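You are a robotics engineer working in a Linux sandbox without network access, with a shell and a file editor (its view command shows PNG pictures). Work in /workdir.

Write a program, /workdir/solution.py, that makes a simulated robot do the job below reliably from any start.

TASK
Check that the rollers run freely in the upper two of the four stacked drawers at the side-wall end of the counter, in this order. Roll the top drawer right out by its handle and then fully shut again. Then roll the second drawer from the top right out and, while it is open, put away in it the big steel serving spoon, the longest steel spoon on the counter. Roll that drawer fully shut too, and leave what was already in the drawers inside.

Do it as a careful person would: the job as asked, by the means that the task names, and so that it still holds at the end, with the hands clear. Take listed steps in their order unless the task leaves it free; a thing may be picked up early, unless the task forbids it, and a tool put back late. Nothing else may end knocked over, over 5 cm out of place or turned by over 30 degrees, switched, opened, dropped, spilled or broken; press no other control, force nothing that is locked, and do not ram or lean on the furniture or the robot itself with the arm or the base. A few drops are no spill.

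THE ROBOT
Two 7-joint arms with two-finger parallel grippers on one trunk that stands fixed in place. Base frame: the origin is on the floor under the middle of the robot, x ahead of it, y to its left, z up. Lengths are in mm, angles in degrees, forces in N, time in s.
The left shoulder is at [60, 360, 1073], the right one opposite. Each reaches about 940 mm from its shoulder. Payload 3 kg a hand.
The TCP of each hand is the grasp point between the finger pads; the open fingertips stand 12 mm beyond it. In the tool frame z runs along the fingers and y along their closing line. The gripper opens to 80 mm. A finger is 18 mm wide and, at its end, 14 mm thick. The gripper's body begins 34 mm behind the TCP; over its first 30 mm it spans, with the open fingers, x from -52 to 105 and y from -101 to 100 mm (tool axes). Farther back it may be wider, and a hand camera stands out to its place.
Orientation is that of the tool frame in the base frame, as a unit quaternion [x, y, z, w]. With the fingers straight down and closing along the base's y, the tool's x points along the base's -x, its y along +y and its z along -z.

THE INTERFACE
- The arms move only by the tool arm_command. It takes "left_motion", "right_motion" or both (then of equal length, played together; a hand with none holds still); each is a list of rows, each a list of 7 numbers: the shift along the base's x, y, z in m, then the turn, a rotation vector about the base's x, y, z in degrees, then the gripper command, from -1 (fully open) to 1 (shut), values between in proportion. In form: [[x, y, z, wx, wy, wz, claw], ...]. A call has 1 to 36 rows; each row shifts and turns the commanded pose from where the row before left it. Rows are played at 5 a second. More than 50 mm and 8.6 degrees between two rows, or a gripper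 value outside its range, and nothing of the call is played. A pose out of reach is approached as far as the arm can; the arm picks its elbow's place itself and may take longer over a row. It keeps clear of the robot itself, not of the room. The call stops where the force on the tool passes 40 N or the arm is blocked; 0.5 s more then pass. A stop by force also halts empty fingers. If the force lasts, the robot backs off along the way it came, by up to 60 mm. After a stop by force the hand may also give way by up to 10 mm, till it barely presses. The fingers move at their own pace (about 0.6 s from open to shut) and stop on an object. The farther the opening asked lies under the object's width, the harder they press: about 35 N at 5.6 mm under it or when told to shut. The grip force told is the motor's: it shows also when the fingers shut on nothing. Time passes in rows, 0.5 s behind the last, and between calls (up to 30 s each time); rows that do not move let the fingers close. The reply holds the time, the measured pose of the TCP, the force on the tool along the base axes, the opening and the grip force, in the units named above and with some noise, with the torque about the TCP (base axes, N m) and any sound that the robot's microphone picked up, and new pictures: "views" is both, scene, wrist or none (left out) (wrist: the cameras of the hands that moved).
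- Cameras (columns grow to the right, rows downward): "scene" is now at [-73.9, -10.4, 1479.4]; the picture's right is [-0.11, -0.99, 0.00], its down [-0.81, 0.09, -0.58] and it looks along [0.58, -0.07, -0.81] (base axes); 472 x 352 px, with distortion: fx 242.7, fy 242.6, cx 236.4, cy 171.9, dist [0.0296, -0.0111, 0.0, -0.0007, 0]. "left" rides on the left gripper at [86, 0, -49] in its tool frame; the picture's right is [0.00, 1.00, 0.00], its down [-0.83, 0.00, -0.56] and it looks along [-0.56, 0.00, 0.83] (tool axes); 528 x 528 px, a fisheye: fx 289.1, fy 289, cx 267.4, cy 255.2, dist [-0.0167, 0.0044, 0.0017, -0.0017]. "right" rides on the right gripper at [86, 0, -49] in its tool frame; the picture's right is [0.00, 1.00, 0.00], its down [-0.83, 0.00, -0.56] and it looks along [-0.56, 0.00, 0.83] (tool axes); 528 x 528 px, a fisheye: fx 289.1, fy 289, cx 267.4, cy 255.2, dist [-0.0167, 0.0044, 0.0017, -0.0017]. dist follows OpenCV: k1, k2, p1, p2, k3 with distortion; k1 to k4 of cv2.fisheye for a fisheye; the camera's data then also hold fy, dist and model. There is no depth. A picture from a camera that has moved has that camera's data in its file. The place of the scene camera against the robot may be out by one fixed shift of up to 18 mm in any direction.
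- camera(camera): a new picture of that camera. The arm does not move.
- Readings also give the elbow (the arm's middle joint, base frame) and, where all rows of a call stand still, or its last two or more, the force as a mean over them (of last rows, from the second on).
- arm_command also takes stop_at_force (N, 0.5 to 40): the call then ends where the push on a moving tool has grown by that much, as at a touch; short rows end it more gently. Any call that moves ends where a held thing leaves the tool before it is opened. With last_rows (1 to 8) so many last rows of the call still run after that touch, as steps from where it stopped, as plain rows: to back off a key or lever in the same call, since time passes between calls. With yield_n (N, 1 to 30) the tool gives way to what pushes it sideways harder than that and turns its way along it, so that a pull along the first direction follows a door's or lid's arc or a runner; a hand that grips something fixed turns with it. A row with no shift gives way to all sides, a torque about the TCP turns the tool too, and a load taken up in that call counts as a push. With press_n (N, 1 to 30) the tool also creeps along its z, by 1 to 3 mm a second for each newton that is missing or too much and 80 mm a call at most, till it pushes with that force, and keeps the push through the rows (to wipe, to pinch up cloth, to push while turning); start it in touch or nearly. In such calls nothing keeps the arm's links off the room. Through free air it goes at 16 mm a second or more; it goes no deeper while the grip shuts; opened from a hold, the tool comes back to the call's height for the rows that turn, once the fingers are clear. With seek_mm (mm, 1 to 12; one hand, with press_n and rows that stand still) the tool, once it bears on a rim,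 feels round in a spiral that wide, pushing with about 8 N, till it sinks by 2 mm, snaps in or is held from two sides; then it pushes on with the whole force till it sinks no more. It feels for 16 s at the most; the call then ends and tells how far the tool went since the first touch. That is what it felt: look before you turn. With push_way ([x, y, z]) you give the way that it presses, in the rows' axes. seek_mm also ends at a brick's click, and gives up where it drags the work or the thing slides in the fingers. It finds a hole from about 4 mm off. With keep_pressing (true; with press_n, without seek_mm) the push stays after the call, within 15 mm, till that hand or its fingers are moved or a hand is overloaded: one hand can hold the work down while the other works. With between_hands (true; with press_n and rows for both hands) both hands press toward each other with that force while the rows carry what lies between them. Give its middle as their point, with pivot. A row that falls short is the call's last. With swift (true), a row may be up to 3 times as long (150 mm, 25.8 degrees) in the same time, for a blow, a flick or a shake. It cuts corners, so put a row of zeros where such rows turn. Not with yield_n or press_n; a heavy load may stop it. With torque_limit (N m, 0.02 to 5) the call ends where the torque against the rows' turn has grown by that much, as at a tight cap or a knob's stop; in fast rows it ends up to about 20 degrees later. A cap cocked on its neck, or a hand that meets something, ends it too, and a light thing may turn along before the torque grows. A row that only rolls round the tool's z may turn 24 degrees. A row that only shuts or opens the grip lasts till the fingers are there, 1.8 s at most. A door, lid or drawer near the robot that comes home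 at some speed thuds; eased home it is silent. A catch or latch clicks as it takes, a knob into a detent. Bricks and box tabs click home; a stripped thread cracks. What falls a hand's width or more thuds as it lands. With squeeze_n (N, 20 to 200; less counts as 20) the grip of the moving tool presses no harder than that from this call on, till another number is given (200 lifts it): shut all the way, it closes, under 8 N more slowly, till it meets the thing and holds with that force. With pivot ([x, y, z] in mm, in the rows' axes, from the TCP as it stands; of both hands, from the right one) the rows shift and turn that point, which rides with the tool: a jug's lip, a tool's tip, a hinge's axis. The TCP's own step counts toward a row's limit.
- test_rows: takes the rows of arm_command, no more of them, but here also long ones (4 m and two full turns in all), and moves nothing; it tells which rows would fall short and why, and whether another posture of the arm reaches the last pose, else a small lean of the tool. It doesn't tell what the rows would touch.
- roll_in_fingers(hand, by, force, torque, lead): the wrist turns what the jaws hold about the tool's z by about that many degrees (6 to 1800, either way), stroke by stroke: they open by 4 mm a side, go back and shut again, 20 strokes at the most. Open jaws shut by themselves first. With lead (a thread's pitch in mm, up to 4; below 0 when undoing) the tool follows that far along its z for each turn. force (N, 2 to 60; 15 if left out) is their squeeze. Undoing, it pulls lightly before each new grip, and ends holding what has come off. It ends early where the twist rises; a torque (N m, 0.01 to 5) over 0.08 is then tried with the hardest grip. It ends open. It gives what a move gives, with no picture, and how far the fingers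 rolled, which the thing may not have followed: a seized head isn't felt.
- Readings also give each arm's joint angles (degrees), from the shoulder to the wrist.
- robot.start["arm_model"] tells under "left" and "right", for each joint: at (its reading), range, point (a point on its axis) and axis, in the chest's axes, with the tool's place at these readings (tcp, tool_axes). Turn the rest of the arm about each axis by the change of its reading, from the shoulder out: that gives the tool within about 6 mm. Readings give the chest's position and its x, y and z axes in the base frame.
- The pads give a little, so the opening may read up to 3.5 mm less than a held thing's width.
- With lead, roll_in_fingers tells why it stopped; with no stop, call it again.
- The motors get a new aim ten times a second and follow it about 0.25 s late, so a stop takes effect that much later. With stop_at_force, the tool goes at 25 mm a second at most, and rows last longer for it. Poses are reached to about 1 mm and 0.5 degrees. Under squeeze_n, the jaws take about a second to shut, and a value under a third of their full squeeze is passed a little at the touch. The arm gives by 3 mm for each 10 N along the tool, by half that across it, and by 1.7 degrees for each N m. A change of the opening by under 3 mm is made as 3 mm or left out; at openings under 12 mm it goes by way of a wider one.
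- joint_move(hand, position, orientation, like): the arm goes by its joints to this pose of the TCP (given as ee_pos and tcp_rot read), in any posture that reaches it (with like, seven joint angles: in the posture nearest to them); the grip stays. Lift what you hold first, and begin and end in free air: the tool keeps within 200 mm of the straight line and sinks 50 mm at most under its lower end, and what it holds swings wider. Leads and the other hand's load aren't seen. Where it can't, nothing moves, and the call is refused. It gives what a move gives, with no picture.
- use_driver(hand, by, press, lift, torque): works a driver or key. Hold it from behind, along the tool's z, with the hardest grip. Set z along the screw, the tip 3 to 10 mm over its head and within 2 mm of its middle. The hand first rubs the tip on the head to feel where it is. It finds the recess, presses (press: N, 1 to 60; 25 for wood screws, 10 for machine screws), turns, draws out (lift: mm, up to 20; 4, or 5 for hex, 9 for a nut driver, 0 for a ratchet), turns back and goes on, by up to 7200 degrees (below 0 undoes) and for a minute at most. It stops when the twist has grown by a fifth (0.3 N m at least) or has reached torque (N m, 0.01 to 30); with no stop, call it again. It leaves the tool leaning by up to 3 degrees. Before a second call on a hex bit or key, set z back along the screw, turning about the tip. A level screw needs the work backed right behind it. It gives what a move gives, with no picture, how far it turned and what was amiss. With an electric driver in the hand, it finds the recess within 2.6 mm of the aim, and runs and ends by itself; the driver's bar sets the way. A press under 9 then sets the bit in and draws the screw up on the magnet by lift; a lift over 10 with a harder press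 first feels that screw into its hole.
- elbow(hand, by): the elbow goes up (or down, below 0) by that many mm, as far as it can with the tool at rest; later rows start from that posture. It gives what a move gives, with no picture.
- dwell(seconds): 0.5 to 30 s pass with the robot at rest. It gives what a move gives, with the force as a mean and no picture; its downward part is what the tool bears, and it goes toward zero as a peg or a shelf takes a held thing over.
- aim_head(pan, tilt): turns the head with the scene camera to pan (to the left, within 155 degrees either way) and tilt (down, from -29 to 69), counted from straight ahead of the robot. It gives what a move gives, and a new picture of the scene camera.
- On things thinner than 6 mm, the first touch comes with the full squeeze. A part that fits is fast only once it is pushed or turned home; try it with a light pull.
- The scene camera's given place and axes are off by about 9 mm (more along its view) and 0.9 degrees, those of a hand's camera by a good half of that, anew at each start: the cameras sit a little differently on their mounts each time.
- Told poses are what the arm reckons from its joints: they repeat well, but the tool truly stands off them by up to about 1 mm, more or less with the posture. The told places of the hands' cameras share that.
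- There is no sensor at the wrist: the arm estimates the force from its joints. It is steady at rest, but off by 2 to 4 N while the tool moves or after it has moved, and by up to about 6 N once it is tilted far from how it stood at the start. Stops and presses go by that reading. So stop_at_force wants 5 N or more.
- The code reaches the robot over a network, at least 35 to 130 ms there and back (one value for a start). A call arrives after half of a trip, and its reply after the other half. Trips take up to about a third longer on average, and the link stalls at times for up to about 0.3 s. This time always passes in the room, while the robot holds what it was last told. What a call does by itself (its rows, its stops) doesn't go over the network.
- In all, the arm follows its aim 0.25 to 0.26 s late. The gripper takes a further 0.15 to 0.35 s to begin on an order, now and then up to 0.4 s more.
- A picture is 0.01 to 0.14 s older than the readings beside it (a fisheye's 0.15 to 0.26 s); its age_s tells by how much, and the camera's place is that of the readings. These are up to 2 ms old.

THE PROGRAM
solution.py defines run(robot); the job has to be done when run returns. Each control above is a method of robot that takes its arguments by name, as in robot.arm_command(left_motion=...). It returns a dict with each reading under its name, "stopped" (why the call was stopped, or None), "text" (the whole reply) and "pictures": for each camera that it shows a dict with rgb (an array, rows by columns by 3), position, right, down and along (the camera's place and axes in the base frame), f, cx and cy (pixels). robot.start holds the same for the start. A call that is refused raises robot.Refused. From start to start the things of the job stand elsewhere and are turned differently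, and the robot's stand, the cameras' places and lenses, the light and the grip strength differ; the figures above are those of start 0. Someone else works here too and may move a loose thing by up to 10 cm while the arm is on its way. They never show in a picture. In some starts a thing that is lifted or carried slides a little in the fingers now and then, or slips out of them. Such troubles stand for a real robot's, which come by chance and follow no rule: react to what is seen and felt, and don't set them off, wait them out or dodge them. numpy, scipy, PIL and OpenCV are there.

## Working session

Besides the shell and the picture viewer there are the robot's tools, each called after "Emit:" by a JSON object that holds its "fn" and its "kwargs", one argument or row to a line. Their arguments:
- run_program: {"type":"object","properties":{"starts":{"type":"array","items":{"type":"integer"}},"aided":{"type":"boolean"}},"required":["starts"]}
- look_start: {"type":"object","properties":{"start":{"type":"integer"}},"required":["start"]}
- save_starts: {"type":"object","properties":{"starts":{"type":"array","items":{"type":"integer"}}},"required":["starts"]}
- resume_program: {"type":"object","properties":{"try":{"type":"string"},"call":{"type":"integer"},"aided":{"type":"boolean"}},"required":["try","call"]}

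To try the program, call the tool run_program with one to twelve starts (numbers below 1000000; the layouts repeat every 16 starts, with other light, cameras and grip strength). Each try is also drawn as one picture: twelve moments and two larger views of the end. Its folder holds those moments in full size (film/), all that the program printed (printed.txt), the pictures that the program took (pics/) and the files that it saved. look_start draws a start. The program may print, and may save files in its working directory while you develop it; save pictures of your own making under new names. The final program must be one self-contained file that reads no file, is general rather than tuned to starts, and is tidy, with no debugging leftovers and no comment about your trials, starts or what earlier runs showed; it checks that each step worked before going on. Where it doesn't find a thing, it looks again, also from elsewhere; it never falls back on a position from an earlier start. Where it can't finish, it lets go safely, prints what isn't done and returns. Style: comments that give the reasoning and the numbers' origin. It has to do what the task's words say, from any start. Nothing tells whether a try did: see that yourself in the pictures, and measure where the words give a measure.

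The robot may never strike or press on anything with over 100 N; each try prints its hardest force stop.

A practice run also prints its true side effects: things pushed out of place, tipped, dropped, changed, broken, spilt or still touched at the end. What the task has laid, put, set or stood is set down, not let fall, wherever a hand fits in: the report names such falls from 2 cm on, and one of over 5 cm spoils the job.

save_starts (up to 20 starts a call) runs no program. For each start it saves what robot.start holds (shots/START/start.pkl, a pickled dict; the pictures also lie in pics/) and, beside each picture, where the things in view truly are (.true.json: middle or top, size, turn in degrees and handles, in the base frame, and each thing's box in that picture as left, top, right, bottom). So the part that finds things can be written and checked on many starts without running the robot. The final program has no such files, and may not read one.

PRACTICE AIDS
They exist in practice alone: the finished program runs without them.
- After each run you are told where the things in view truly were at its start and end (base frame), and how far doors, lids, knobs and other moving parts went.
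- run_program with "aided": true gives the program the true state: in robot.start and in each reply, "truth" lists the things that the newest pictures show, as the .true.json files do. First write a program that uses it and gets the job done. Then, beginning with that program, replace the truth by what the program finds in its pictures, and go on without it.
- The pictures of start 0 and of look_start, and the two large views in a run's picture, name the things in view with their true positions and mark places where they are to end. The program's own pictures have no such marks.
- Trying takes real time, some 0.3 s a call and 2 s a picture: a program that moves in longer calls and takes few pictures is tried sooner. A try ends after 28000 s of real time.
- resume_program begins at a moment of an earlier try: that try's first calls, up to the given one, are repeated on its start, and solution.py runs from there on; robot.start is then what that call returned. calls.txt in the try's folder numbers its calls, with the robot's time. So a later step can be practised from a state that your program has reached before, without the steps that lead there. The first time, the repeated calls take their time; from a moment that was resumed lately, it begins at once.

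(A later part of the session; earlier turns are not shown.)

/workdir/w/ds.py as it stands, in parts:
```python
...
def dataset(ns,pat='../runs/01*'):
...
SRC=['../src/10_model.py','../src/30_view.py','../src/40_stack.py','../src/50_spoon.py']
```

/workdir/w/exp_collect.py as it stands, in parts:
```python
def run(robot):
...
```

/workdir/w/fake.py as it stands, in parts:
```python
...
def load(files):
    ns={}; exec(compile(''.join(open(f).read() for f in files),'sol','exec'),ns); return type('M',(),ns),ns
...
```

```bash
cd /workdir && cat src/30_view.py src/40_stack.py
```

```text
class View:
    """A picture with its camera; mounts holds the correction found for each camera's seat."""

    def __init__(self, name, picture, state, mounts):
        self.name, self.picture, self.mounts = name, picture, mounts
        self.told = np.array([picture[key] for key in ("right", "down", "along")], float)
        self.rgb = np.asarray(picture["rgb"], np.float32)
        # Logarithms turn brightness and colour cast, which vary, into plain offsets.
        self.light = np.log(self.rgb.mean(2) + 8)
        red, green, blue = np.moveaxis(np.log(cv2.GaussianBlur(self.rgb, (0, 0), 1.0) + 8), 2, 0)
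        # Hue varies less than brightness does, and shadows leave it alone, so it is weighted up.
        self.tones = np.dstack([self.light, 2 * (red - blue), 2 * green - red - blue])
        self.tool = None
        if name != "scene":
            self.tool = (np.array(state[f"{name}_ee_pos"], float),
                         Rotation.from_quat(state[f"{name}_tcp_rot"]).as_matrix(),
                         float(state[f"{name}_gripper_width"]))

    def pose(self, mount=None):
        """The camera's place and axes; a mount is a shift (mm) and a turn (degrees) in its own axes."""
        mount = self.mounts[self.name] if mount is None else mount
        return self.picture["position"] + mount[:3] @ self.told, turn(mount[3:], 1).T @ self.told

    def sample(self, image, points, smooth=cv2.INTER_LINEAR):
        """The image's values at points of the base frame, and which of them are in sight."""
        eye, axes = self.pose()
        x, y, z = np.moveaxis((points - eye) @ axes.T, -1, 0)
        k, fisheye = self.picture["dist"], self.picture["model"] == "fisheye"
        off_axis = np.arctan2(np.hypot(x, y), z)
        if fisheye:
            scale = off_axis * np.polyval([k[3], k[2], k[1], k[0], 1], off_axis ** 2) / (np.hypot(x, y) + 1e-9)
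            u, v = x * scale, y * scale
        else:
            x, y = x / np.maximum(z, 1), y / np.maximum(z, 1)
            r2 = x * x + y * y
            scale = np.polyval([k[4], k[1], k[0], 1], r2)
            u = x * scale + 2 * k[2] * x * y + k[3] * (r2 + 2 * x * x)
            v = y * scale + 2 * k[3] * x * y + k[2] * (r2 + 2 * y * y)
        column = np.clip(self.picture["cx"] + self.picture["f"] * u, -9, 9999).astype(np.float32)
        row = np.clip(self.picture["cy"] + self.picture["fy"] * v, -9, 9999).astype(np.float32)
        height, width = self.light.shape
        # The fisheye's image circle ends a little beyond 1 rad from its axis.
        seen = (off_axis < 1.0) & (column > 1) & (column < width - 2) & (row > 1) & (row < height - 2)
        if self.tool:
            seen &= ~self._behind_hand(eye, points)
        return cv2.remap(image, column, row, smooth, borderMode=cv2.BORDER_REPLICATE), seen

    def _behind_hand(self, eye, points):
        """Whether the sight line meets a finger or the gripper's body, with 6 mm to spare."""
        tcp, axes, opening = self.tool
        eye, points = (eye - tcp) @ axes, (points - tcp) @ axes
        hidden = np.zeros(points.shape[:-1], bool)
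        for face in (15, -15):
            share = (eye[0] - face) / np.maximum(eye[0] - points[..., 0], 1e-3)
            _, y, z = np.moveaxis(eye + share[..., None] * (points - eye), -1, 0)
            aside = np.abs(y) - opening / 2
            hidden |= (share < 1) & ((z < -27) | ((z < 18) & (aside > -6) & (aside < 32)))
        return hidden


def plane(stack_or_none, first, second, z):
    """A level grid of points, in the stack's axes or, without one, in the base frame."""
    points = np.stack([*np.meshgrid(first, second), np.full((len(second), len(first)), z)], -1)
    return stack_or_none.point(points) if stack_or_none else points


def handle_line():
    """Points (a, n) on a handle's middle line, 8 mm apart, and its direction at each."""
    corners = np.array([(0, 0), (30, -0.5), (55, -2), (66, -6), (73, -15), (76, -26)], float)
    corners = np.concatenate([corners[:0:-1] * (-1, 1), corners])
    run = np.concatenate([[0], np.cumsum(np.linalg.norm(np.diff(corners, axis=0), axis=1))])
    steps = np.linspace(0, run[-1], 23)
    line = np.stack([np.interp(steps, run, column) for column in corners.T], 1)
    return line, unit(np.gradient(line, axis=0))


def search_stack(views, near=None):
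    """Where in reach four light handles stand one over another on a dark ground, and how clearly.

    Each picture is laid onto the four handles' levels. Only the stack's handles fall on one
    spot in all four, so a level's vote is capped and no single handle can win.
    """
    cell = 5.0
    xs, ys, headings = np.arange(0, 1250, cell), np.arange(-1100, 1100, cell), np.arange(0, 360, 5)
    if near:
        xs, ys = (np.arange(-220, 220, cell) + middle for middle in near.place[:2])
        headings = np.degrees(near.place[2]) + np.arange(-12, 13, 2)
    levels = np.zeros((len(HANDLE_Z), len(ys), len(xs)), np.float32)
    for view in views:
        # Wider than a bar appears: 3 px to the head, up to 12 px to a hand.
        size = 7 if view.name == "scene" else 19
        ridge = cv2.morphologyEx(cv2.GaussianBlur(view.light, (0, 0), 0.7), cv2.MORPH_TOPHAT, np.ones((size, size)))
        ridge = np.minimum(ridge, 0.8) * (1.0 if view.name == "scene" else 0.5)
        for level, z in zip(levels, HANDLE_Z):
            values, seen = view.sample(ridge, plane(None, xs, ys, z))
            level += values * seen
    best, (line, _) = (-np.inf, None), handle_line()
    for heading in np.radians(headings):
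        stack, kernel = Stack(0, 0, heading), np.zeros((51, 51), np.float32)
        for beside, weight in ((0, 1.0), (-28, -0.5), (28, -0.5)):
            cells = np.round(stack.point(np.c_[line + (0, beside), 0 * line[:, 0]])[:, :2] / cell).astype(int) + 25
            np.add.at(kernel, (cells[:, 1], cells[:, 0]), weight / len(line))
        kernel = cv2.GaussianBlur(kernel, (0, 0), 1.0)
        score = sum(np.sqrt(np.maximum(cv2.filter2D(level, -1, kernel), 0) + 0.02) - np.sqrt(0.02) for level in levels)
        # The robot stands in front of the drawers, not in the cupboard.
        score[xs * stack.n[0] + ys[:, None] * stack.n[1] > -250] = 0
        row, column = np.unravel_index(np.argmax(score), score.shape)
        if score[row, column] > best[0]:
            best = score[row, column], Stack(xs[column], ys[row], heading)
    return best


def sight_handles(view, stack, slid, reach):
    """Finds the handles within reach (mm) of where they are expected in a view.

    Returns, for each point found, its place in the stack's axes and the plane of sight that
    holds the bar there, as a normal in the camera's axes.
    """
    line, way = handle_line()
    local = np.concatenate([np.c_[line + (0, out), np.full(len(line), z)] for z, out in zip(HANDLE_Z, (*slid, 0, 0))])
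    points, way = stack.point(local), np.tile(way, (len(HANDLE_Z), 1)) @ stack.axes[:2]
    eye, axes = view.pose()
    across = np.cross(way, unit(points - eye))
    offsets = np.arange(-reach - 14, reach + 14.1, 0.5)
    strips = points[:, None] + offsets[:, None] * unit(across)[:, None]
    profile, seen = view.sample(view.light, strips)
    # Glints are cut off, so that the bar's outline counts and not where the lamp is.
    profile = np.minimum(profile, np.percentile(profile, 30, axis=1, keepdims=True) + 0.7)
    inside = ndimage.uniform_filter1d(profile, 22, axis=1)  # the bar is 11 mm thick
    flank = ndimage.uniform_filter1d(profile, 10, axis=1)
    contrast = (inside - (np.roll(flank, 18, 1) + np.roll(flank, -18, 1)) / 2)[:, 28:-28]
    peak = np.argmax(contrast, 1)
    found = strips[np.arange(len(points)), peak + 28]
    good = ((contrast.max(1) > 0.15) & (peak > 0) & (peak < contrast.shape[1] - 1)
            & seen[np.arange(len(points)), peak + 28] & (np.linalg.norm(across, axis=1) > 0.4))
    if eye[2] > COUNTER_Z:  # from above, the counter's edge may hide a handle
        at_counter = eye + (points - eye) * (COUNTER_Z - eye[2]) / (points - eye)[:, 2:]
        good &= stack.local(at_counter)[:, 1] > COUNTER_N + 5
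    return local[good], unit(np.cross(way, found - eye))[good] @ axes.T


def fit_stack(views, stack, mounts):
    """Fits the stack's place and the cameras' mounts to all (view, slid) pairs together.

    A mount's error turns with the hand and the stack does not, so views from hands that are
    turned differently tell the two apart. Returns the stack and the points that fit per view.
    """
    names = sorted({view.name for view, _ in views})
    # How far a mount may be out along one axis, in mm and degrees, from the robot's data sheet.
    spread = np.concatenate([[12, 12, 14, 0.7, 0.7, 0.7] if name == "scene" else [3, 3, 4, 0.35, 0.35, 0.35] for name in names])
    for reach in (24, 14, 8, 6):
        sightings = [sight_handles(view, stack, slid, reach) for view, slid in views]

        def misses(x):
            trial, trial_mounts, parts = Stack(*x[:3]), dict(zip(names, x[3:].reshape(-1, 6))), []
            for (view, _), (local, normals) in zip(views, sightings):
                eye, axes = view.pose(trial_mounts[view.name])
                rays = (trial.point(local) - eye) @ axes.T
                # Shading shifts a bar's seeming middle by a mm or two, blur by a pixel.
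                noise = np.hypot(1.5, np.linalg.norm(rays, axis=1) / view.picture["f"])
                parts.append((rays * normals).sum(1) / noise)
            return parts

        def cost(x):
            miss = np.concatenate(misses(x))
            tamed = np.sign(miss) * np.sqrt(np.log1p(miss ** 2))  # strays count little
            return np.concatenate([tamed, x[3:] / spread, (x[:3] - stack.place) / (50, 50, 0.2)])

        first = np.concatenate([stack.place, *(mounts[name] for name in names)])
        x = optimize.least_squares(cost, first, x_scale=np.r_[5, 5, 0.02, spread], max_nfev=25).x
        stack = Stack(*x[:3])
        mounts.update(zip(names, x[3:].reshape(-1, 6)))
    return stack, [int((np.abs(miss) < 1).sum()) for miss in misses(x)]


def measure_slid(view, stack, drawer, guess):
    """How far a drawer stands out, by its handle in a view from above; None if that is not seen."""
    line, way = handle_line()
    outs = np.arange(max(guess - 150, -6), min(guess + 60, TRAVEL + 10), 1.0)
    points = stack.point(np.c_[line, np.full(len(line), HANDLE_Z[drawer])]) + outs[:, None, None] * stack.n
    across = unit(np.cross(way @ stack.axes[:2], points - view.pose()[0]))
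    light = cv2.GaussianBlur(view.light, (0, 0), 1.5)
    (left, _), (bar, seen), (right, _) = (view.sample(light, points + side * across) for side in (-9, 0, 9))
    # The bar is lighter than what lies on both its sides, which the front's edges are not.
    contrast = (np.clip(bar - np.maximum(left, right), -0.1, 0.3) * seen).mean(1)
    contrast = ndimage.uniform_filter1d(contrast, 7)
    return float(outs[np.argmax(contrast)]) if contrast.max() > 0.08 else None
```

```bash
cd /workdir && cat src/50_spoon.py src/55_lanes.py
```

```text
# The serving spoon, measured in close pictures from above and from both sides: mm along it
# from its middle toward the bowl, half its width there, and the height of its edge when it
# lies. At 268 mm it is the longest steel spoon; the outline of a smaller one does not fit.
SPOON = np.array([(-134, 2, 3), (-130, 6.5, 3), (-122, 8.3, 3), (-90, 8.2, 4.5), (-60, 7.3, 7.5), (-30, 5.8, 11.5),
                  (0, 4.7, 15.5), (30, 3.9, 19.5), (50, 4.2, 20.5), (53, 7, 20.5), (57, 13, 20.5), (65, 20.5, 20),
                  (75, 26, 19), (90, 28.3, 18), (105, 26, 17), (118, 20, 16), (128, 12, 15), (134, 3, 14.5)])

# It is held by the edges of its neck, where its weight centres, with the fingers this far apart before.
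GRIP_AT, GRIP_OPENING = 24.0, 32.0

# A spoon that lies: its middle in the stack's axes (z is what it lies on), the angle in
# degrees from a toward n in which its bowl points, and how well it fits the pictures.
Spoon = namedtuple("Spoon", "middle angle score")


def spoon_outline(step):
    """The outline's places and directions (as complex numbers), heights, and its three parts."""
    edge = SPOON[:, 0] + 1j * SPOON[:, 1]
    run = np.concatenate([[0], np.cumsum(np.abs(np.diff(edge)))])
    steps = np.arange(step / 2, run[-1], step)
    places, heights = np.interp(steps, run, edge), np.interp(steps, run, SPOON[:, 2])
    ways, bowl = np.exp(1j * np.angle(np.gradient(places))), places.real > 52
    return (np.r_[places, places.conj()], np.r_[ways, ways.conj()], np.r_[heights, heights],
            np.r_[np.where(bowl, 2, 0), np.where(bowl, 2, 1)])


def edge_field(views, stack, along, out, z, blur):
    """The edges that the views show on a level, as complex numbers of twice their direction.

    Steel mirrors the room and is now darker, now lighter than what it lies on, so the sign
    of an edge is dropped, and its strength counts only up to a point.
    """
    cell, points = along[1] - along[0], plane(stack, along, out, z)
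    total, weight = 0, 0
    for view in views:
        colour, seen = view.sample(view.tones, points)
        across, down = (cv2.Sobel(cv2.GaussianBlur(colour, (0, 0), 1 / cell), cv2.CV_32F, *order) / (8 * cell)
                        for order in ((1, 0), (0, 1)))
        slope = across + 1j * down
        seen &= np.linalg.norm(points - view.pose()[0], axis=-1) < 650  # beyond, the handle is under 4 px
        # The grain of the counter and of the camera makes slopes of up to 0.03 a mm.
        total = total - seen * (slope ** 2).sum(-1) / ((np.abs(slope) ** 2).sum(-1) + 0.03 ** 2)
        weight = weight + seen
    return ndimage.gaussian_filter((total / np.maximum(weight, 1)).astype(np.complex64), blur / cell)


def match_spoon(views, stack, level, along, out, angles, blur):
    """The spoon that fits best among these places of its middle and these angles."""
    cell = along[1] - along[0]
    margin = int(140 / cell)
    wide = [axis[0] + cell * np.arange(-margin, len(axis) + margin) for axis in (along, out)]
    places, ways, heights, parts = spoon_outline(max(3 * cell, 4))
    # The spoon is arched, so each piece of its outline is sought on the nearest of four levels.
    layers = np.clip(np.round((heights - 4) / 5), 0, 3).astype(int)
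    fields = [edge_field(views, stack, *wide, level + 4 + 5 * layer, blur) for layer in range(4)]
    fields = [(field.real.copy(), field.imag.copy()) for field in fields]
    best = Spoon(None, None, -np.inf)
    for angle in angles:
        spin = np.exp(1j * np.radians(angle))
        fits = np.zeros((3, len(out), len(along)), np.float32)
        for place, way, layer, part in zip(places * spin / cell, (ways * spin) ** 2, layers, parts):
            column, row = margin + round(place.real), margin + round(place.imag)
            for field, share in zip(fields[layer], (way.real, way.imag)):
                fits[part] += float(share) * field[row:row + len(out), column:column + len(along)]
        fits /= np.bincount(parts)[:, None, None]
        # A joint in the counter's pattern passes for a handle's edge, but not for a bowl too.
        score = np.sqrt(np.maximum(fits[0] + fits[1], 0) / 2 * np.maximum(fits[2], 0))
        row, column = np.unravel_index(np.argmax(score), score.shape)
        if score[row, column] > best.score:
            best = Spoon(np.array([along[column], out[row], level]), angle, float(score[row, column]))
    return best


def refine_spoon(views, stack, spoon, reach=6):
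    along, out = (middle + np.arange(-reach, reach + 1.0) for middle in spoon.middle[:2])
    return match_spoon(views, stack, spoon.middle[2], along, out, spoon.angle + np.arange(-4, 4.1, 0.5), 1.0)


def search_spoon(views, stack, level, along, out):
    """The spoon anywhere between these bounds (a and n), turned any way."""
    rough = match_spoon(views, stack, level, np.arange(*along, 2.0), np.arange(*out, 2.0), np.arange(0, 360, 2.5), 1.5)
    return refine_spoon(views, stack, rough)


# A place for the spoon in the drawer: its cost, its a, the spoon's angle, and the degrees by
# which the hand leans toward the side wall there.
Lane = namedtuple("Lane", "cost a angle lean")


def free_lanes(views, stack, out):
    """Lanes for the spoon, lengthwise like the other utensils with its middle at n = out; best first."""
    cell = 2.0
    along, outs = np.arange(-250, 251, cell), out + np.arange(-140, 141, cell)
    clutter = np.ones((len(outs), len(along)))
    for view in views:
        tones, seen = view.sample(view.tones, plane(stack, along, outs, FLOOR_Z + 15))
        # The floor is plain and the counter's shadow falls straight across it, so the median
        # of a row is bare floor. The arm's own shadow lies elsewhere in each view.
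        floor = np.ma.median(np.ma.array(tones, mask=np.dstack([~seen] * 3)), axis=1).filled(0)
        odd = np.clip((np.linalg.norm(tones - floor[:, None], axis=-1) - 0.15) / 0.4, 0, 1)
        clutter = np.minimum(clutter, np.where(seen, odd, 1))
    # Utensils lie flat, so none is taller than wide: what is over 36 mm wide is taken to be
    # 55 mm tall, like a rolling pin, and the rest 30 mm, like a raised handle.
    things = ((ndimage.grey_opening(clutter, size=(18, 18)), 55), (clutter, 30))
    lanes = []
    for angle, lean in itertools.product((90, -90), (0, 9, -9)):
        lengthwise = (outs[:, None] - out) * np.sign(angle)
        at_hand = np.abs(lengthwise - GRIP_AT)
        half = np.where(at_hand < 20, GRIP_OPENING / 2 + 14, np.interp(lengthwise, SPOON[:, 0], SPOON[:, 1], 0, 0))
        trials = []
        for a in np.arange(-130, 131, 5.0):  # the gripper's body has to stay off the side walls
            footprint = np.clip((half + 16 - np.abs(along - a)) / 16, 0, 1)
            underside = 50 - (along - a) * np.sin(np.radians(lean))
            body = (np.abs(along - a) < 110) & (at_hand < 35)
            overlap = clutter * footprint + sum(thing * body * np.clip((tall - underside) / 5, 0, 1) for thing, tall in things)
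            trials.append(Lane(overlap.sum() * cell ** 2 / 100 + abs(lean) / 4, a, angle, lean))  # cost in cm2
        while trials:
            lanes.append(min(trials))
            trials = [lane for lane in trials if abs(lane.a - lanes[-1].a) > 50]
    return sorted(lanes)
```

```bash
cd /workdir && cat src/60_job.py
```

```text
class Job:
    """What is known of the scene, shared by the work on the drawers and on the spoon."""

    def __init__(self, robot):
        self.robot, self.state = robot, robot.start
        self.dice = np.random.default_rng(0)
        self.mounts = {name: np.zeros(6) for name in ("scene", "left", "right")}
        self.hands = {name: Hand(self, name) for name in ("left", "right")}
        self.stack, self.slid, self.handle_views = None, [0.0, 0.0], []
        # The stack is at the right-hand end of the counter, so the right arm reaches it best.
        self.reacher = self.hands["right"]

    def log(self, *a): print(self.state.get('time_s'), *a, file=open('log.txt', 'a'))  #DEV
    def note(self, reply):  #DEV
        import json  #DEV
        T = {t['name']: t for t in reply.get('truth') or []}; self.truth = getattr(self, 'truth', {}); self.truth.update(T)  #DEV
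        print(json.dumps(dict(time=reply.get('time_s'), stack=None if self.stack is None else list(self.stack.place), mounts={k: list(v) for k, v in self.mounts.items()}, slid=list(self.slid), width=self.reacher.width, spoon=T.get('serving spoon'), pos=[list(map(float, p['position'])) for p in reply['pictures'].values()])), file=open('views.txt', 'a'))  #DEV
        if 'serving spoon' in T and self.stack:  #DEV
            t = T['serving spoon']; u = turn(UP, t['yaw']) @ [1, 0, 0] @ self.stack.axes.T  #DEV
            self.log('    true spoon', self.stack.local(t['centre']).round(), round(np.degrees(np.arctan2(u[1], u[0]))), 'tilt', t['tilt'], t['foot_top_z'])  #DEV

    def look_down(self, hand, place, roll, what):
        """A view from about this place of the fingers, with the camera rolled from n by about roll."""
        stack, options = self.stack, []
        for shift, lean, extra in itertools.product((0, -60, -120), (0, 0.3), (0, 30, -30)):
            orientation = tool_axes(lean * stack.a - UP, turn(UP, roll + extra) @ stack.n)
            options.append((abs(shift) / 10 + 10 * lean + abs(extra) / 3,
                            [Leg(stack.point(place) + shift * stack.a, orientation)]))
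        hand.travel(options, what)
        return hand.view()

    def survey(self, view):
        """Adds a view of the handles to the fit; returns how many of their points it shows."""
        self.handle_views.append((view, tuple(self.slid)))
        self.stack, counts = fit_stack(self.handle_views, self.stack, self.mounts)
        if getattr(self, 'truth', {}).get('top drawer'): self.log('fit', counts, self.stack.local(self.truth['top drawer']['handles'][0]).round(1), (self.stack.a @ self.truth['top drawer']['axis'] * 57.3).round(1), self.mounts[view.name].round(1))  #DEV
        return counts[-1]

    def find_stack(self):
        views = [View(name, picture, self.state, self.mounts) for name, picture in self.robot.start["pictures"].items()]
        self.note(self.robot.start)  #DEV
        for pan in (None, -10, -45, 25):
            if pan is not None:
                self.robot.aim_head(pan=pan, tilt=50)
                self.state = self.robot.dwell(seconds=0.5)
                views.append(View("scene", self.robot.camera(camera="scene")["pictures"]["scene"], self.state, self.mounts))
            score, self.stack = search_stack(views)
            self.log('coarse', score)  #DEV
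            if score > 1.3 and self.measure_stack():
                return
        raise Trouble("the stack of drawers was not found")

    def measure_stack(self):
        """Looks down the drawer fronts with the hand turned two ways; tells whether both views fit."""
        self.handle_views, good = [], 0
        for place, roll in (((-60, 110, 1000), -30), ((-60, 110, 1000), 30), ((-140, 170, 1030), -40), ((0, 170, 1030), 20)):
            view = self.look_down(self.reacher, place, roll, "look at the handles")
            if not good:
                score, stack = search_stack([view], near=self.stack)
                if score < 0.7:
                    continue
                self.stack = stack
            # Of the 92 points on the four handles, a true fit shows nearly all.
            if self.survey(view) >= 55:
                good += 1
            else:
                self.handle_views.pop()
            if good == 2:
                return True
        return False

    def park(self):
        """Takes the right hand up over the counter, out of the drawers' and the other arm's way."""
        self.reacher.travel([(abs(a + 150) / 20 + abs(roll) / 30, [Leg(self.stack.point((a, -130, 1130)), tool_axes(
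            -UP, turn(UP, roll) @ self.stack.n))]) for a in (-150, -250) for roll in (0, 60, -60)], "wait over the counter")


class Drawers:
    """Rolls the drawers out and in by their handles."""

    STAND_OFF = 70.0  # mm before the bar from which the fingers go straight in

    def __init__(self, job):
        self.job, self.holding, self.bar_offset = job, None, 0.0
        merits = {hand: hand.plan(self.grips(1), 3)[0].max() for hand in job.hands.values()}
        self.hand = max(merits, key=merits.get)

    def free_travel(self):
        """How far a drawer can come out: the robot may stand so near that its deck is in the way."""
        stack = self.job.stack
        corner = stack.point((-FRONT_HALF[0], FRONT_N, 0))
        return min(TRAVEL, (corner[0] - DECK[1][0]) / max(-stack.n[0], 1e-6) + 12)

    def grips(self, drawer):
        """Ways to hold a bar from above and below, each with the whole stroke that follows."""
        stack, slid, options = self.job.stack, self.job.slid[drawer], []
        ends = (0.0,) if slid > 20 else (self.free_travel(), 0.0)
        for pitch, yaw, along, side, rise in itertools.product(
                (0, 8, 16), (-30, -15, 0, 15, 30), (-45, 0, 45), (1, -1), (0, 10, 25, 100)):
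            # Turned far, the hand clears the front only with its camera away and at the bar's end.
            if abs(yaw) > 15 and not yaw * side < 0 < yaw * along:
                continue
            orientation = tool_axes(-turn(stack.a, pitch) @ turn(UP, -yaw) @ stack.n, side * stack.a)
            # 3 mm short of the bar's axis, the bar lies in the middle of the pads.
            shut = stack.point((along, 3, HANDLE_Z[drawer]))
            before = shut + (slid + self.STAND_OFF) * stack.n
            legs = [Leg(before, orientation), Leg(before, orientation, None, rise), Leg(shut + slid * stack.n, orientation)]
            legs += [Leg(shut + end * stack.n, orientation, np.eye(2)[drawer] * end) for end in ends]
            options.append((abs(yaw) / 10 + abs(along) / 25 + 2 * (rise > 0), legs))
        return options

    def has_bar(self):
        return 7 < self.hand.width < 16  # the bar is 11 mm thick

    def locate(self, drawer):
        """Measures from above how far a drawer stands out."""
        job = self.job
        self.hand.set_opening(80)
        for place, roll in (((-40, 40, 940), 0), ((-100, 90, 1000), -30)):
            view = job.look_down(self.hand, np.add(place, (0, max(job.slid[drawer], 70), 0)), roll, "look at the handle")
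            out = measure_slid(view, job.stack, drawer, job.slid[drawer])
            job.log('locate', job.slid[drawer], out)  #DEV
            if out is not None:
                job.slid[drawer] = out
                return

    def take(self, drawer, moved=False):
        """Closes the fingers on a drawer's handle; moved says that it may have rolled by itself."""
        job, hand = self.job, self.hand
        for attempt in range(3):
            if moved or attempt:
                self.locate(drawer)
            hand.set_opening(40)
            options = self.grips(drawer)
            legs = options[hand.travel(options, "the handle", legs=2)][1]
            grip = job.stack.local(legs[2].position)
            if not any(job.slid):
                job.survey(hand.view())
            if not hand.feel(job.stack.point(grip), force=10):
                # Shutting softly and giving way lets the hand centre itself on the bar.
                hand.set_opening(0, yield_n=6, squeeze_n=20)
                hand.set_opening(0, yield_n=6, squeeze_n=200)
                job.log('grip', hand.width, job.stack.local(hand.position).round(1), hand.reading('grasp_force'))  #DEV
                if self.has_bar():
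                    self.holding, self.bar_offset = drawer, job.stack.local(hand.position)[1] - job.slid[drawer]
                    return
            self.release()
        raise Trouble("the fingers did not get hold of the handle")

    def release(self):
        self.holding = None
        self.hand.set_opening(40)
        self.hand.move(self.hand.position + self.STAND_OFF * self.job.stack.n, speed=100)

    def roll(self, goal, force=None):
        """Rolls the held drawer toward goal, creeping if a force is given; tells whether it was stopped.

        The hand gives way sideways, so that it follows the runners and does not fight them.
        """
        job, hand, drawer = self.job, self.hand, self.holding
        target = hand.position + (goal - job.slid[drawer]) * job.stack.n
        stopped = hand.feel(target, force=force, yield_n=8) if force else hand.move(target, speed=120, yield_n=8)
        job.slid[drawer] = job.stack.local(hand.position)[1] - self.bar_offset
        job.log('roll', goal, round(job.slid[drawer], 1), hand.width, (hand.reading('contact_force') @ job.stack.axes.T).round(), job.state.get('heard'))  #DEV
        if not self.has_bar():
            self.release()
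            self.take(drawer, moved=True)
            return False
        return bool(stopped)

    def pull_out(self, drawer):
        job, limit = self.job, self.free_travel()
        self.take(drawer)
        # The catch holds with up to 15 N; a drawer that stands 30 N is not to be forced.
        if self.roll(20, force=30) and job.slid[drawer] < 10:
            raise Trouble("the drawer does not open")
        for force in (15, 20, 25):
            if job.slid[drawer] < limit - 50:
                self.roll(limit - 40)
            if self.roll(TRAVEL + 20, force) and job.slid[drawer] > limit - 25:
                if job.slid[drawer] < TRAVEL - 10:
                    print(f"Drawer {drawer + 1} meets the robot's own deck at {job.slid[drawer]:.0f} of {TRAVEL:.0f} mm.")
                return
        raise Trouble(f"the drawer sticks at {job.slid[drawer]:.0f} mm")

    def push_shut(self, drawer):
        job = self.job
        if self.holding != drawer:
            self.take(drawer, moved=True)
        for force in (15, 22, 30):
            if job.slid[drawer] > 35:
                self.roll(25)
            # Home is where the hand meets a stop no farther out than the shut drawer stood.
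            if self.roll(-15, force) and job.slid[drawer] < 3:
                job.slid[drawer] = 0.0
                self.release()
                return
        raise Trouble(f"the drawer still stands out by {job.slid[drawer]:.0f} mm")
```

```bash
cd /workdir && cat src/70_putaway.py; cat w/ds.py; cat w/exp_collect.py
```

```text
# A way to hold the spoon: whether the camera is over the bowl (1) or the handle (-1), and the
# hand's pitch, roll and yaw in degrees against the spoon, which lengthen the arm's reach.
Grip = namedtuple("Grip", "side pitch roll yaw")


class Fumble(Exception):
    """The spoon is not, or no longer, where it was thought to be."""


class Spooning:
    """Finds the spoon, picks it up and lays it in the open second drawer."""

    FOUND = 0.48  # outline score
    HOVER = 150.0  # from this height the hand's camera sees the whole spoon

    def __init__(self, job):
        self.job, self.hand, self.stack = job, job.reacher, job.stack
        self.out = job.slid[1]
        # The spoon's tip lies 30 mm behind the front wall, or less to keep its end in the open.
        self.lane_n = max(self.out - INSIDE_FRONT - 164, min(122, self.out - INSIDE_FRONT - 148))
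        self.lanes, self.holding = None, False

    def drawer_views(self):
        for a, roll, z in ((-30, 0, 900), (0, 70, 880), (20, -60, 880)):
            try:
                yield self.job.look_down(self.hand, (a, max(self.out * 0.45, 150), z), roll, "look into the drawer")
            except Trouble:
                continue

    def survey_drawer(self):
        self.hand.set_opening(80)
        views = list(itertools.islice(self.drawer_views(), 2))
        if not views:
            raise Trouble("the inside of the drawer could not be seen")
        lanes = free_lanes(views, self.stack, self.lane_n)
        self.lanes = [lane for lane in lanes if lane.cost < lanes[0].cost + 8]
        self.job.log('lanes', ' '.join('%.1f:%d/%d/%d' % l for l in self.lanes))  #DEV

    def search(self, view, level):
        """The spoon on the counter or in the drawer as a view shows it, or None."""
        a = self.stack.local(view.pose()[0])[0]
        bounds = (((-230, 230), (max(self.out - INSIDE_BACK, -100), self.out - INSIDE_FRONT)) if level == FLOOR_Z
                  else ((a - 400, min(a + 400, WALL_A)), (-420, 10)))
        spoon = search_spoon([view], self.stack, level, *bounds)
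        self.job.log('search', level, spoon.middle.round(), spoon.angle, round(spoon.score, 2))  #DEV
        return spoon if spoon.score > self.FOUND else None

    def find_on_counter(self, stations):
        for a, n, roll in ((-150, -130, 0), (-200, -130, 70), (0, -110, -20), (-350, -130, 0), (-150, -240, 20), (-550, -130, 0))[stations]:
            try:
                view = self.job.look_down(self.hand, (a, n, 1130), roll, "look over the counter")
            except Trouble:
                continue
            if spoon := self.search(view, COUNTER_Z):
                return spoon
        return None

    def find_in_drawer(self):
        for view in self.drawer_views():
            if spoon := self.search(view, FLOOR_Z):
                return spoon
        return None

    def pose(self, middle, angle, grip, lifted=0.0):
        """The leg that holds a spoon, lying or lifted at this place and angle, with this grip."""
        way = self.stack.a * np.cos(np.radians(angle)) + self.stack.n * np.sin(np.radians(angle))
        level_way = turn(UP, grip.yaw) @ way
        orientation = turn(level_way, grip.roll) @ tool_axes(-UP, grip.side * level_way) @ turn((0, 1, 0), grip.pitch)
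        # The fingertips' lowest corner stays 4 mm over the ground, or 2 mm where the hand leans.
        height = max(16, 2 + np.abs(orientation[2]) @ (9, GRIP_OPENING / 2 + 14, 12))
        return Leg(self.stack.point(middle) + GRIP_AT * way + (height + lifted) * UP, orientation)

    def picking(self, spoon, grip):
        return [self.pose(spoon.middle, spoon.angle, grip, lifted) for lifted in (self.HOVER, 0)]

    def carrying(self, spoon, grip, lane):
        """Legs from the pick to the floor of the drawer, all over the counter or the drawer."""
        # Shutting fingers turn the spoon square to themselves, so only their pitch is kept.
        held = grip._replace(roll=-lane.lean * np.sign(lane.angle), yaw=0)
        place = np.array([lane.a, self.lane_n, FLOOR_Z])
        # A drawer that the deck stops leaves less than the spoon's length open. The spoon then
        # comes down slantwise, and is turned under the top drawer, over the other utensils.
        entry, slant = place, 0
        if self.lane_n < 165:
            entry = np.array([lane.a, (self.out - INSIDE_FRONT + 6) / 2, FLOOR_Z])
            slant = 40 * np.sign(np.sin(np.radians(spoon.angle - lane.angle)) + 1e-6)
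        if spoon.middle[2] >= COUNTER_Z:
            # Forward first, so that the turning spoon keeps off the dishes behind.
            legs = [self.pose(spoon.middle + (0, forward, 0), spoon.angle, grip, 35) for forward in (0, 40)]
            legs.append(self.pose(entry, lane.angle + slant, held, 35 + COUNTER_Z - FLOOR_Z))
        else:
            # To the drawer's middle first, where it can turn without meeting a wall.
            middle = (np.clip(spoon.middle[0], -100, 100), entry[1], FLOOR_Z)
            legs = [self.pose((*at[:2], FLOOR_Z), spoon.angle, grip, 75) for at in (spoon.middle, middle)]
        if slant:
            legs.append(self.pose(entry, lane.angle + slant, held, 75))
        return legs + [self.pose(place, lane.angle, held, lifted) for lifted in (75, 0)]

    def plan(self, spoon):
        """Goes over the spoon with the grip that best serves the whole way; returns it and the lane."""
        def awkward(grip):
            return abs(grip.pitch) / 3 + abs(grip.roll) / 1.5 + abs(grip.yaw) / 2.5

        grips = [Grip(*grip) for grip in itertools.product((1, -1), (0, 10, -12, -24), (0, 8, -8, 16, -16), (0, 25, -25))]
        merits, _ = self.hand.plan([(awkward(grip), self.picking(spoon, grip)) for grip in grips], 4)
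        ranked = [grips[i] for i in np.argsort(-merits)]
        best = [grip for side in (1, -1) for grip in [grip for grip in ranked if grip.side == side][:4]]
        choices = list(itertools.product(best, self.lanes))
        options = [(awkward(grip) + lane.cost, self.picking(spoon, grip) + self.carrying(spoon, grip, lane)) for grip, lane in choices]
        grip, lane = choices[self.hand.travel(options, "the spoon")]
        self.job.log('choice', grip, '%.1f:%d/%d/%d' % lane)  #DEV
        return grip, lane

    def has_spoon(self):
        return 5 < self.hand.width < 19  # its handle is 8 to 17 mm wide

    def pick(self, spoon):
        """Takes the spoon by its handle's edges; returns the legs that carry it into the drawer."""
        hand = self.hand
        for _ in range(4):
            grip, lane = self.plan(spoon)
            # Look last thing before going down: the spoon may have been moved meanwhile.
            seen = self.search(hand.view(), spoon.middle[2])
            if not seen:
                raise Fumble
            still = np.linalg.norm(seen.middle - spoon.middle) < 20 and abs((seen.angle - spoon.angle + 180) % 360 - 180) < 6
            spoon = seen
            if still:
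                break
        else:
            raise Fumble
        hover, down = self.picking(spoon, grip)[:2]
        hand.claw = 1 - GRIP_OPENING / 40
        hand.move(down.position + 45 * UP, down.orientation, speed=70)
        v = hand.view(); self.job.log('low', refine_spoon([v], self.stack, spoon))  #DEV
        blocked = hand.feel(down.position) and hand.position[2] > down.position[2] + 3
        if not blocked:
            hand.set_opening(0)
        self.job.log('pick', hand.width, self.stack.local(hand.position).round(1), hand.reading('grasp_force'))  #DEV
        # At the planned place the handle is 8 to 10 mm wide.
        if blocked or not 5 < hand.width < 11.5:
            self.let_go()
            raise Fumble
        self.holding = True
        return self.carrying(spoon, grip, lane)

    def carry(self, legs):
        hand = self.hand
        for leg in legs[:-1]:
            stopped = hand.move(leg.position, leg.orientation, speed=110)
            self.job.log('leg', self.stack.local(hand.position).round(), hand.width); hand.view()  #DEV
            if not self.has_spoon():
                self.holding = False
                hand.set_opening(80)
                raise Fumble
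            if stopped:
                raise Trouble(f"the hand was stopped with the spoon in it: {stopped}")
        hand.feel(legs[-1].position - 6 * UP, force=7)
        self.job.log('laid', (hand.position - legs[-1].position).round(1), hand.width)  #DEV
        self.let_go()

    def let_go(self):
        self.hand.set_opening(GRIP_OPENING)
        self.holding = False
        self.hand.move(self.hand.position + self.HOVER * UP, speed=100)
        self.hand.set_opening(80)

    def put_away(self):
        self.survey_drawer()
        spoon = self.find_on_counter(slice(None))
        for _ in range(8):
            if not spoon:
                raise Trouble("the spoon was not found")
            try:
                self.carry(self.pick(spoon))
                if self.find_in_drawer():
                    return
                spoon = self.find_on_counter(slice(None))
            except Fumble:
                spoon = self.find_on_counter(slice(2)) or self.find_in_drawer() or self.find_on_counter(slice(2, None))
        raise Trouble("the spoon could not be held")


def run(robot):
    job = Job(robot)
    job.find_stack()
    job.park()
    drawers = Drawers(job)
    drawers.pull_out(0)
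    drawers.push_shut(0)
    drawers.pull_out(1)
    if drawers.hand is job.reacher:
        drawers.release()
    try:
        Spooning(job).put_away()
    except Trouble as t:
        print(t); job.log('TROUBLE', t)
    if drawers.hand is not job.reacher:
        job.park()
    drawers.push_shut(1)
from fake import *
import os
def dataset(ns,pat='../runs/01*'):
    out=[]
    for d in sorted(glob.glob(pat)):
        if not os.path.exists(d+'/views.txt'): continue
        L=[json.loads(l) for l in open(d+'/views.txt')][1:]; pics={}
        for f in sorted(glob.glob(d+'/pics/*right.png'))[1:]: pics.setdefault(tuple(np.round(json.load(open(f[:-4]+'.json'))['position'])),[]).append(f)
        for l in L:
            fs=pics.get(tuple(np.round(l['pos'][0]))) or [v for k,v in pics.items() if v and np.abs(np.array(k)-l['pos'][0]).max()<1.1][:1] and [v for k,v in pics.items() if v and np.abs(np.array(k)-l['pos'][0]).max()<1.1][0]
            if not fs: continue
            f=fs.pop(0); st=ns['Stack'](*l['stack']); eye=st.local(l['pos'][0]); t=l['spoon']
            r=dict(f=f,st=st,m={k:np.array(v) for k,v in l['mounts'].items()},slid=l['slid'],width=l['width'],eye=eye,t=t,c=None,ang=None)
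            if t:
                u=np.array([np.cos(np.radians(t['yaw'])),np.sin(np.radians(t['yaw'])),0])@st.axes.T
                r['c'],r['ang']=st.local(t['centre']),np.degrees(np.arctan2(u[1],u[0]))
            on=t and abs(r['c'][2]-916)<4 and r['c'][1]<0; ind=t and r['c'][2]<680 and l['width']>20
            if l['slid'][1]<100: kind='other'
            elif l['width']<20: kind='held'
            elif eye[2]>1150: kind='over' if on else 'bare'
            elif eye[2]>1060: kind='hover' if on else 'barehover'
            elif eye[2]>985 and eye[1]<100: kind='low'
            else: kind='drawer' if ind else 'empty'
            r['kind']=kind; out.append(r)
    return out
def view(ns,r): return fview(ns,r['f'],r['m'],r['width'])
def serr(sp,r):
    d=sp.middle[:2]-r['c'][:2]; ang=r['ang']; u=np.array([np.cos(np.radians(ang)),np.sin(np.radians(ang))])
    return np.array([d@u,u[0]*d[1]-u[1]*d[0],(sp.angle-ang+180)%360-180])
SRC=['../src/10_model.py','../src/30_view.py','../src/40_stack.py','../src/50_spoon.py']


def run(robot):
    job = Job(robot); job.find_stack(); job.park(); drawers = Drawers(job); drawers.pull_out(1)
    if drawers.hand is job.reacher: drawers.release()
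    S = Spooning(job); S.survey_drawer(); hand = S.hand; st = job.stack
    rng = np.random.default_rng(int(abs(robot.start['pictures']['scene']['f']) * 1000))
    def true():
        t = job.truth['serving spoon']; u = turn(UP, t['yaw']) @ [1, 0, 0] @ st.axes.T
        return Spoon(np.r_[st.local(t['centre'])[:2], COUNTER_Z], np.degrees(np.arctan2(u[1], u[0])), 1)
    for i in range(3):
        try:
            job.look_down(hand, (-150, -130, 1130), 0, 'x')
            if i == 1: job.look_down(hand, (-200, -130, 1130), 70, 'x')
            sp = true(); grip, lane = S.plan(sp); hand.view(); sp = true()
            down = S.picking(sp, grip)[1]; hand.move(down.position + 70 * UP, down.orientation); hand.view(); hand.claw = 1 - GRIP_OPENING / 40
            sp = true(); down = S.picking(sp, grip)[1]; hand.move(down.position + 25 * UP, down.orientation, speed=50); hand.view()
            if np.linalg.norm(true().middle - sp.middle) > 5: hand.move(hand.position + 100 * UP); hand.set_opening(80); continue
            hand.feel(down.position); hand.set_opening(0); job.log('pick', hand.width)
            legs = S.carrying(sp, grip, lane)
            hand.move(legs[0].position, speed=110); job.log('w', hand.width); hand.view(); job.log('w', hand.width)
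            if i < 2:
                for k in range(20):
                    m = np.array([rng.uniform(-240, -40), rng.uniform(-190, -70), COUNTER_Z]); ang = sp.angle + rng.uniform(-100, 100)
                    path = [S.pose(m, ang, grip._replace(yaw=0, roll=0), z) for z in (35, rng.choice([3, 25]), 150)]
                    if hand.rehearse([path])[0] > 35 and m[1] + 134 * abs(np.sin(np.radians(ang))) < 0 and m[1] - 134 * abs(np.sin(np.radians(ang))) > -290: break
                else: path = [legs[0], legs[0]]
                for leg in path[:2]: hand.move(leg.position, leg.orientation, speed=110)
                S.let_go()
            else:
                hand.move(legs[1].position, legs[1].orientation); t = rng.uniform(0.6, 1.0)
                Rm = Rotation.from_rotvec(t * Rotation.from_matrix(legs[2].orientation @ hand.orientation.T).as_rotvec()).as_matrix() @ hand.orientation
                hand.move(hand.position + t * (legs[2].position - hand.position), Rm); hand.set_opening(80); job.log(job.state.get('heard'))
                list(S.drawer_views()); job.look_down(hand, (-150, -130, 1130), 0, 'x'); job.look_down(hand, (-350, -130, 1130), 0, 'x')
        except Trouble as e:
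            job.log('TROUBLE', e); print(e)
```

```bash
cd /workdir/w && cat fake.py t_spoon.py mo.py; nproc; python3 -c "
from ds import *
ns=load(*SRC) if 'load' in dir() else None
D=dataset(ns)
import collections
print(collections.Counter(r['kind'] for r in D))
"
```

```text
"""offline stand-in: kinematics only"""
import sys,glob; sys.path.insert(0,'/workdir/w')
from lib import *
def load(files):
    ns={}; exec(compile(''.join(open(f).read() for f in files),'sol','exec'),ns); return type('M',(),ns),ns
from scipy.spatial.transform import Rotation as Rot
class Fake:
    def __init__(s,k,ns):
        s.start=start(k); s.start['truth']=list(truth(k).values()); s.st=dict(s.start); s.ns=ns
        s.m={h:ns['ArmModel'](s.start['arm_model'][h],np.array(s.start['chest position'])) for h in('left','right')}
    def _set(s,h,q,p,R):
        s.st=dict(s.st); s.st.update({h+'_joint angles':np.degrees(q[0]),h+'_ee_pos':p,h+'_tcp_rot':Rot.from_matrix(R).as_quat()}); return s.st
    def _get(s,h): return np.radians(s.st[h+'_joint angles'])[None],np.array(s.st[h+'_ee_pos']),Rot.from_quat(s.st[h+'_tcp_rot']).as_matrix()
    def arm_command(s,left_motion=None,right_motion=None,**k):
        h='left' if left_motion else 'right'; q,p,R=s._get(h); rows=left_motion or right_motion
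        if 'stop_at_force' in k: rows=rows[:len(rows)//2]
        for r in rows:
            p=p+np.array(r[:3])*1000; R=Rot.from_rotvec(r[3:6],degrees=True).as_matrix()@R
            q,e=s.m[h].follow(q,p[None],R[None],np.zeros(1))
        return s._set(h,q,p,R)
    def elbow(s,hand,by):
        q,p,R=s._get(hand)
        for i in range(8): q,e=s.m[hand].follow(q,p[None],R[None],np.array([by/8]))
        return s._set(hand,q,p,R)
    def dwell(s,**k): return s.st
    def camera(s,camera): return s.st
def sview(ns,S,name,mounts): return ns['View'](name,S['pictures'][name],S,mounts)
def fview(ns,f,mounts,width=80):
    """view from a saved picture; tool pose from the nominal mount"""
    p=loadpic(f); name=f[:-4].split('_')[-1]; st={}
    if name!='scene':
        C=np.array([p['right'],p['down'],p['along']]).T; M=np.array([[0,1,0],[-.8264,0,-.563],[-.563,0,.8264]]).T
        R=Rot.from_matrix(C@M.T).as_matrix(); st={name+'_ee_pos':p['position']-R@[86,0,-49],name+'_tcp_rot':Rot.from_matrix(R).as_quat(),name+'_gripper_width':width}
    return ns['View'](name,p,st,mounts)
def zm(): return {k:np.zeros(6) for k in('scene','left','right')}
def tstack(ns,k):
    o,a,n=kframe(truth(k%16)); return ns['Stack'](*(o+1.5*n)[:2],np.arctan2(n[1],n[0]))
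def err(st,T): return np.r_[T.local(st.origin)[:2],np.degrees((st.place[2]-T.place[2]+np.pi)%(2*np.pi)-np.pi)].round(1)
from fake import *
import time
M,ns=load(['../src/10_model.py','../src/30_view.py','../src/40_stack.py','../src/50_spoon.py']); np.set_printoptions(linewidth=200,suppress=True)
def tsp(T,t):
    c=T.local(t['centre']); u=np.array([np.cos(np.radians(t['yaw'])),np.sin(np.radians(t['yaw'])),0])@T.axes.T
    return c,np.degrees(np.arctan2(u[1],u[0]))
def serr(sp,c,ang):
    d=sp.middle[:2]-c[:2]; u=np.array([np.cos(np.radians(ang)),np.sin(np.radians(ang))])
    return '%.2f (%5.1f %5.1f %5.1f)'%(sp.score,d@u,u[0]*d[1]-u[1]*d[0],(sp.angle-ang+180)%360-180)
if __name__=='__main__':
  for k in (0,1,2,5,7,8):
    F=sorted(glob.glob(f'../runs/005_start{k}/pics/*t.png'))[2:]; m=zm(); T=tstack(ns,k)
    idx=[0,1,4,5,6] if k!=7 else [0,1,4,5]
    V=[fview(ns,F[i],m,80 if j<len(idx)-2 else 40) for j,i in enumerate(idx)]
    st,cnt=ns['fit_stack']([(v,(0,0)) for v in V],T,m)
    c,ang=tsp(st,truth(k)['serving spoon']); W=[fview(ns,f,m) for f in F[2:4]]; t=time.time()
    out=[serr(ns['search_spoon'](w,st,905,(-420,200),(-350,0)),c,ang) for w in (W[:1],W[1:],W)]; t=time.time()-t
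    # best false match: search away from the spoon
    fal=[max(ns['search_spoon'](w,st,905,b,(-420,0)).score for b in((-600,c[0]-60),(c[0]+60,250))) for w in (W[:1],W[1:],W)]
    print(k,*out,'%.1fs'%(t/3),np.round(fal,2))
import sys,cv2,numpy as np
# usage: mo.py out cols scale gamma files...
out,cols,sc,g=sys.argv[1],int(sys.argv[2]),float(sys.argv[3]),float(sys.argv[4])
ims=[]
for f in sys.argv[5:]:
    im=cv2.imread(f); im=cv2.resize(im,None,fx=sc,fy=sc,interpolation=cv2.INTER_AREA if sc<1 else cv2.INTER_CUBIC)
    im=(255*(im/255.)**g).astype(np.uint8)
    cv2.putText(im,f.split('/')[-3][-9:]+' '+f.split('/')[-1][:-4] if f.count('/')>1 else f,(3,14),0,0.45,(0,255,255),1); ims.append(im)
H=max(i.shape[0] for i in ims);W=max(i.shape[1] for i in ims)
rows=(len(ims)+cols-1)//cols; M=np.zeros((rows*H,cols*W,3),np.uint8)
for k,i in enumerate(ims): M[k//cols*H:k//cols*H+i.shape[0],k%cols*W:k%cols*W+i.shape[1]]=i
cv2.imwrite(out,M)
2Traceback (most recent call last):
  File "<string>", line 3, in <module>
    ns=load(*SRC) if 'load' in dir() else None
       ~~~~^^^^^^
TypeError: load() takes 1 positional argument but 4 were given
```

```bash
cd /workdir/w && python3 -c "
from ds import *
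M,ns=load(SRC)
D=dataset(ns)
import collections
print(collections.Counter(r['kind'] for r in D))
import subprocess
for kind in ('hover','low','drawer'):
    fs=[r['f'] for r in D if r['kind']==kind]
    rng=np.random.default_rng(1); fs=list(rng.choice(fs,12,replace=False))
    subprocess.run(['python3','mo.py',f'k_{kind}.png','4','0.8','0.8',*fs])
"
```

```text
Counter({'low': 105, 'held': 83, 'over': 79, 'other': 64, 'hover': 58, 'empty': 57, 'drawer': 46})
```

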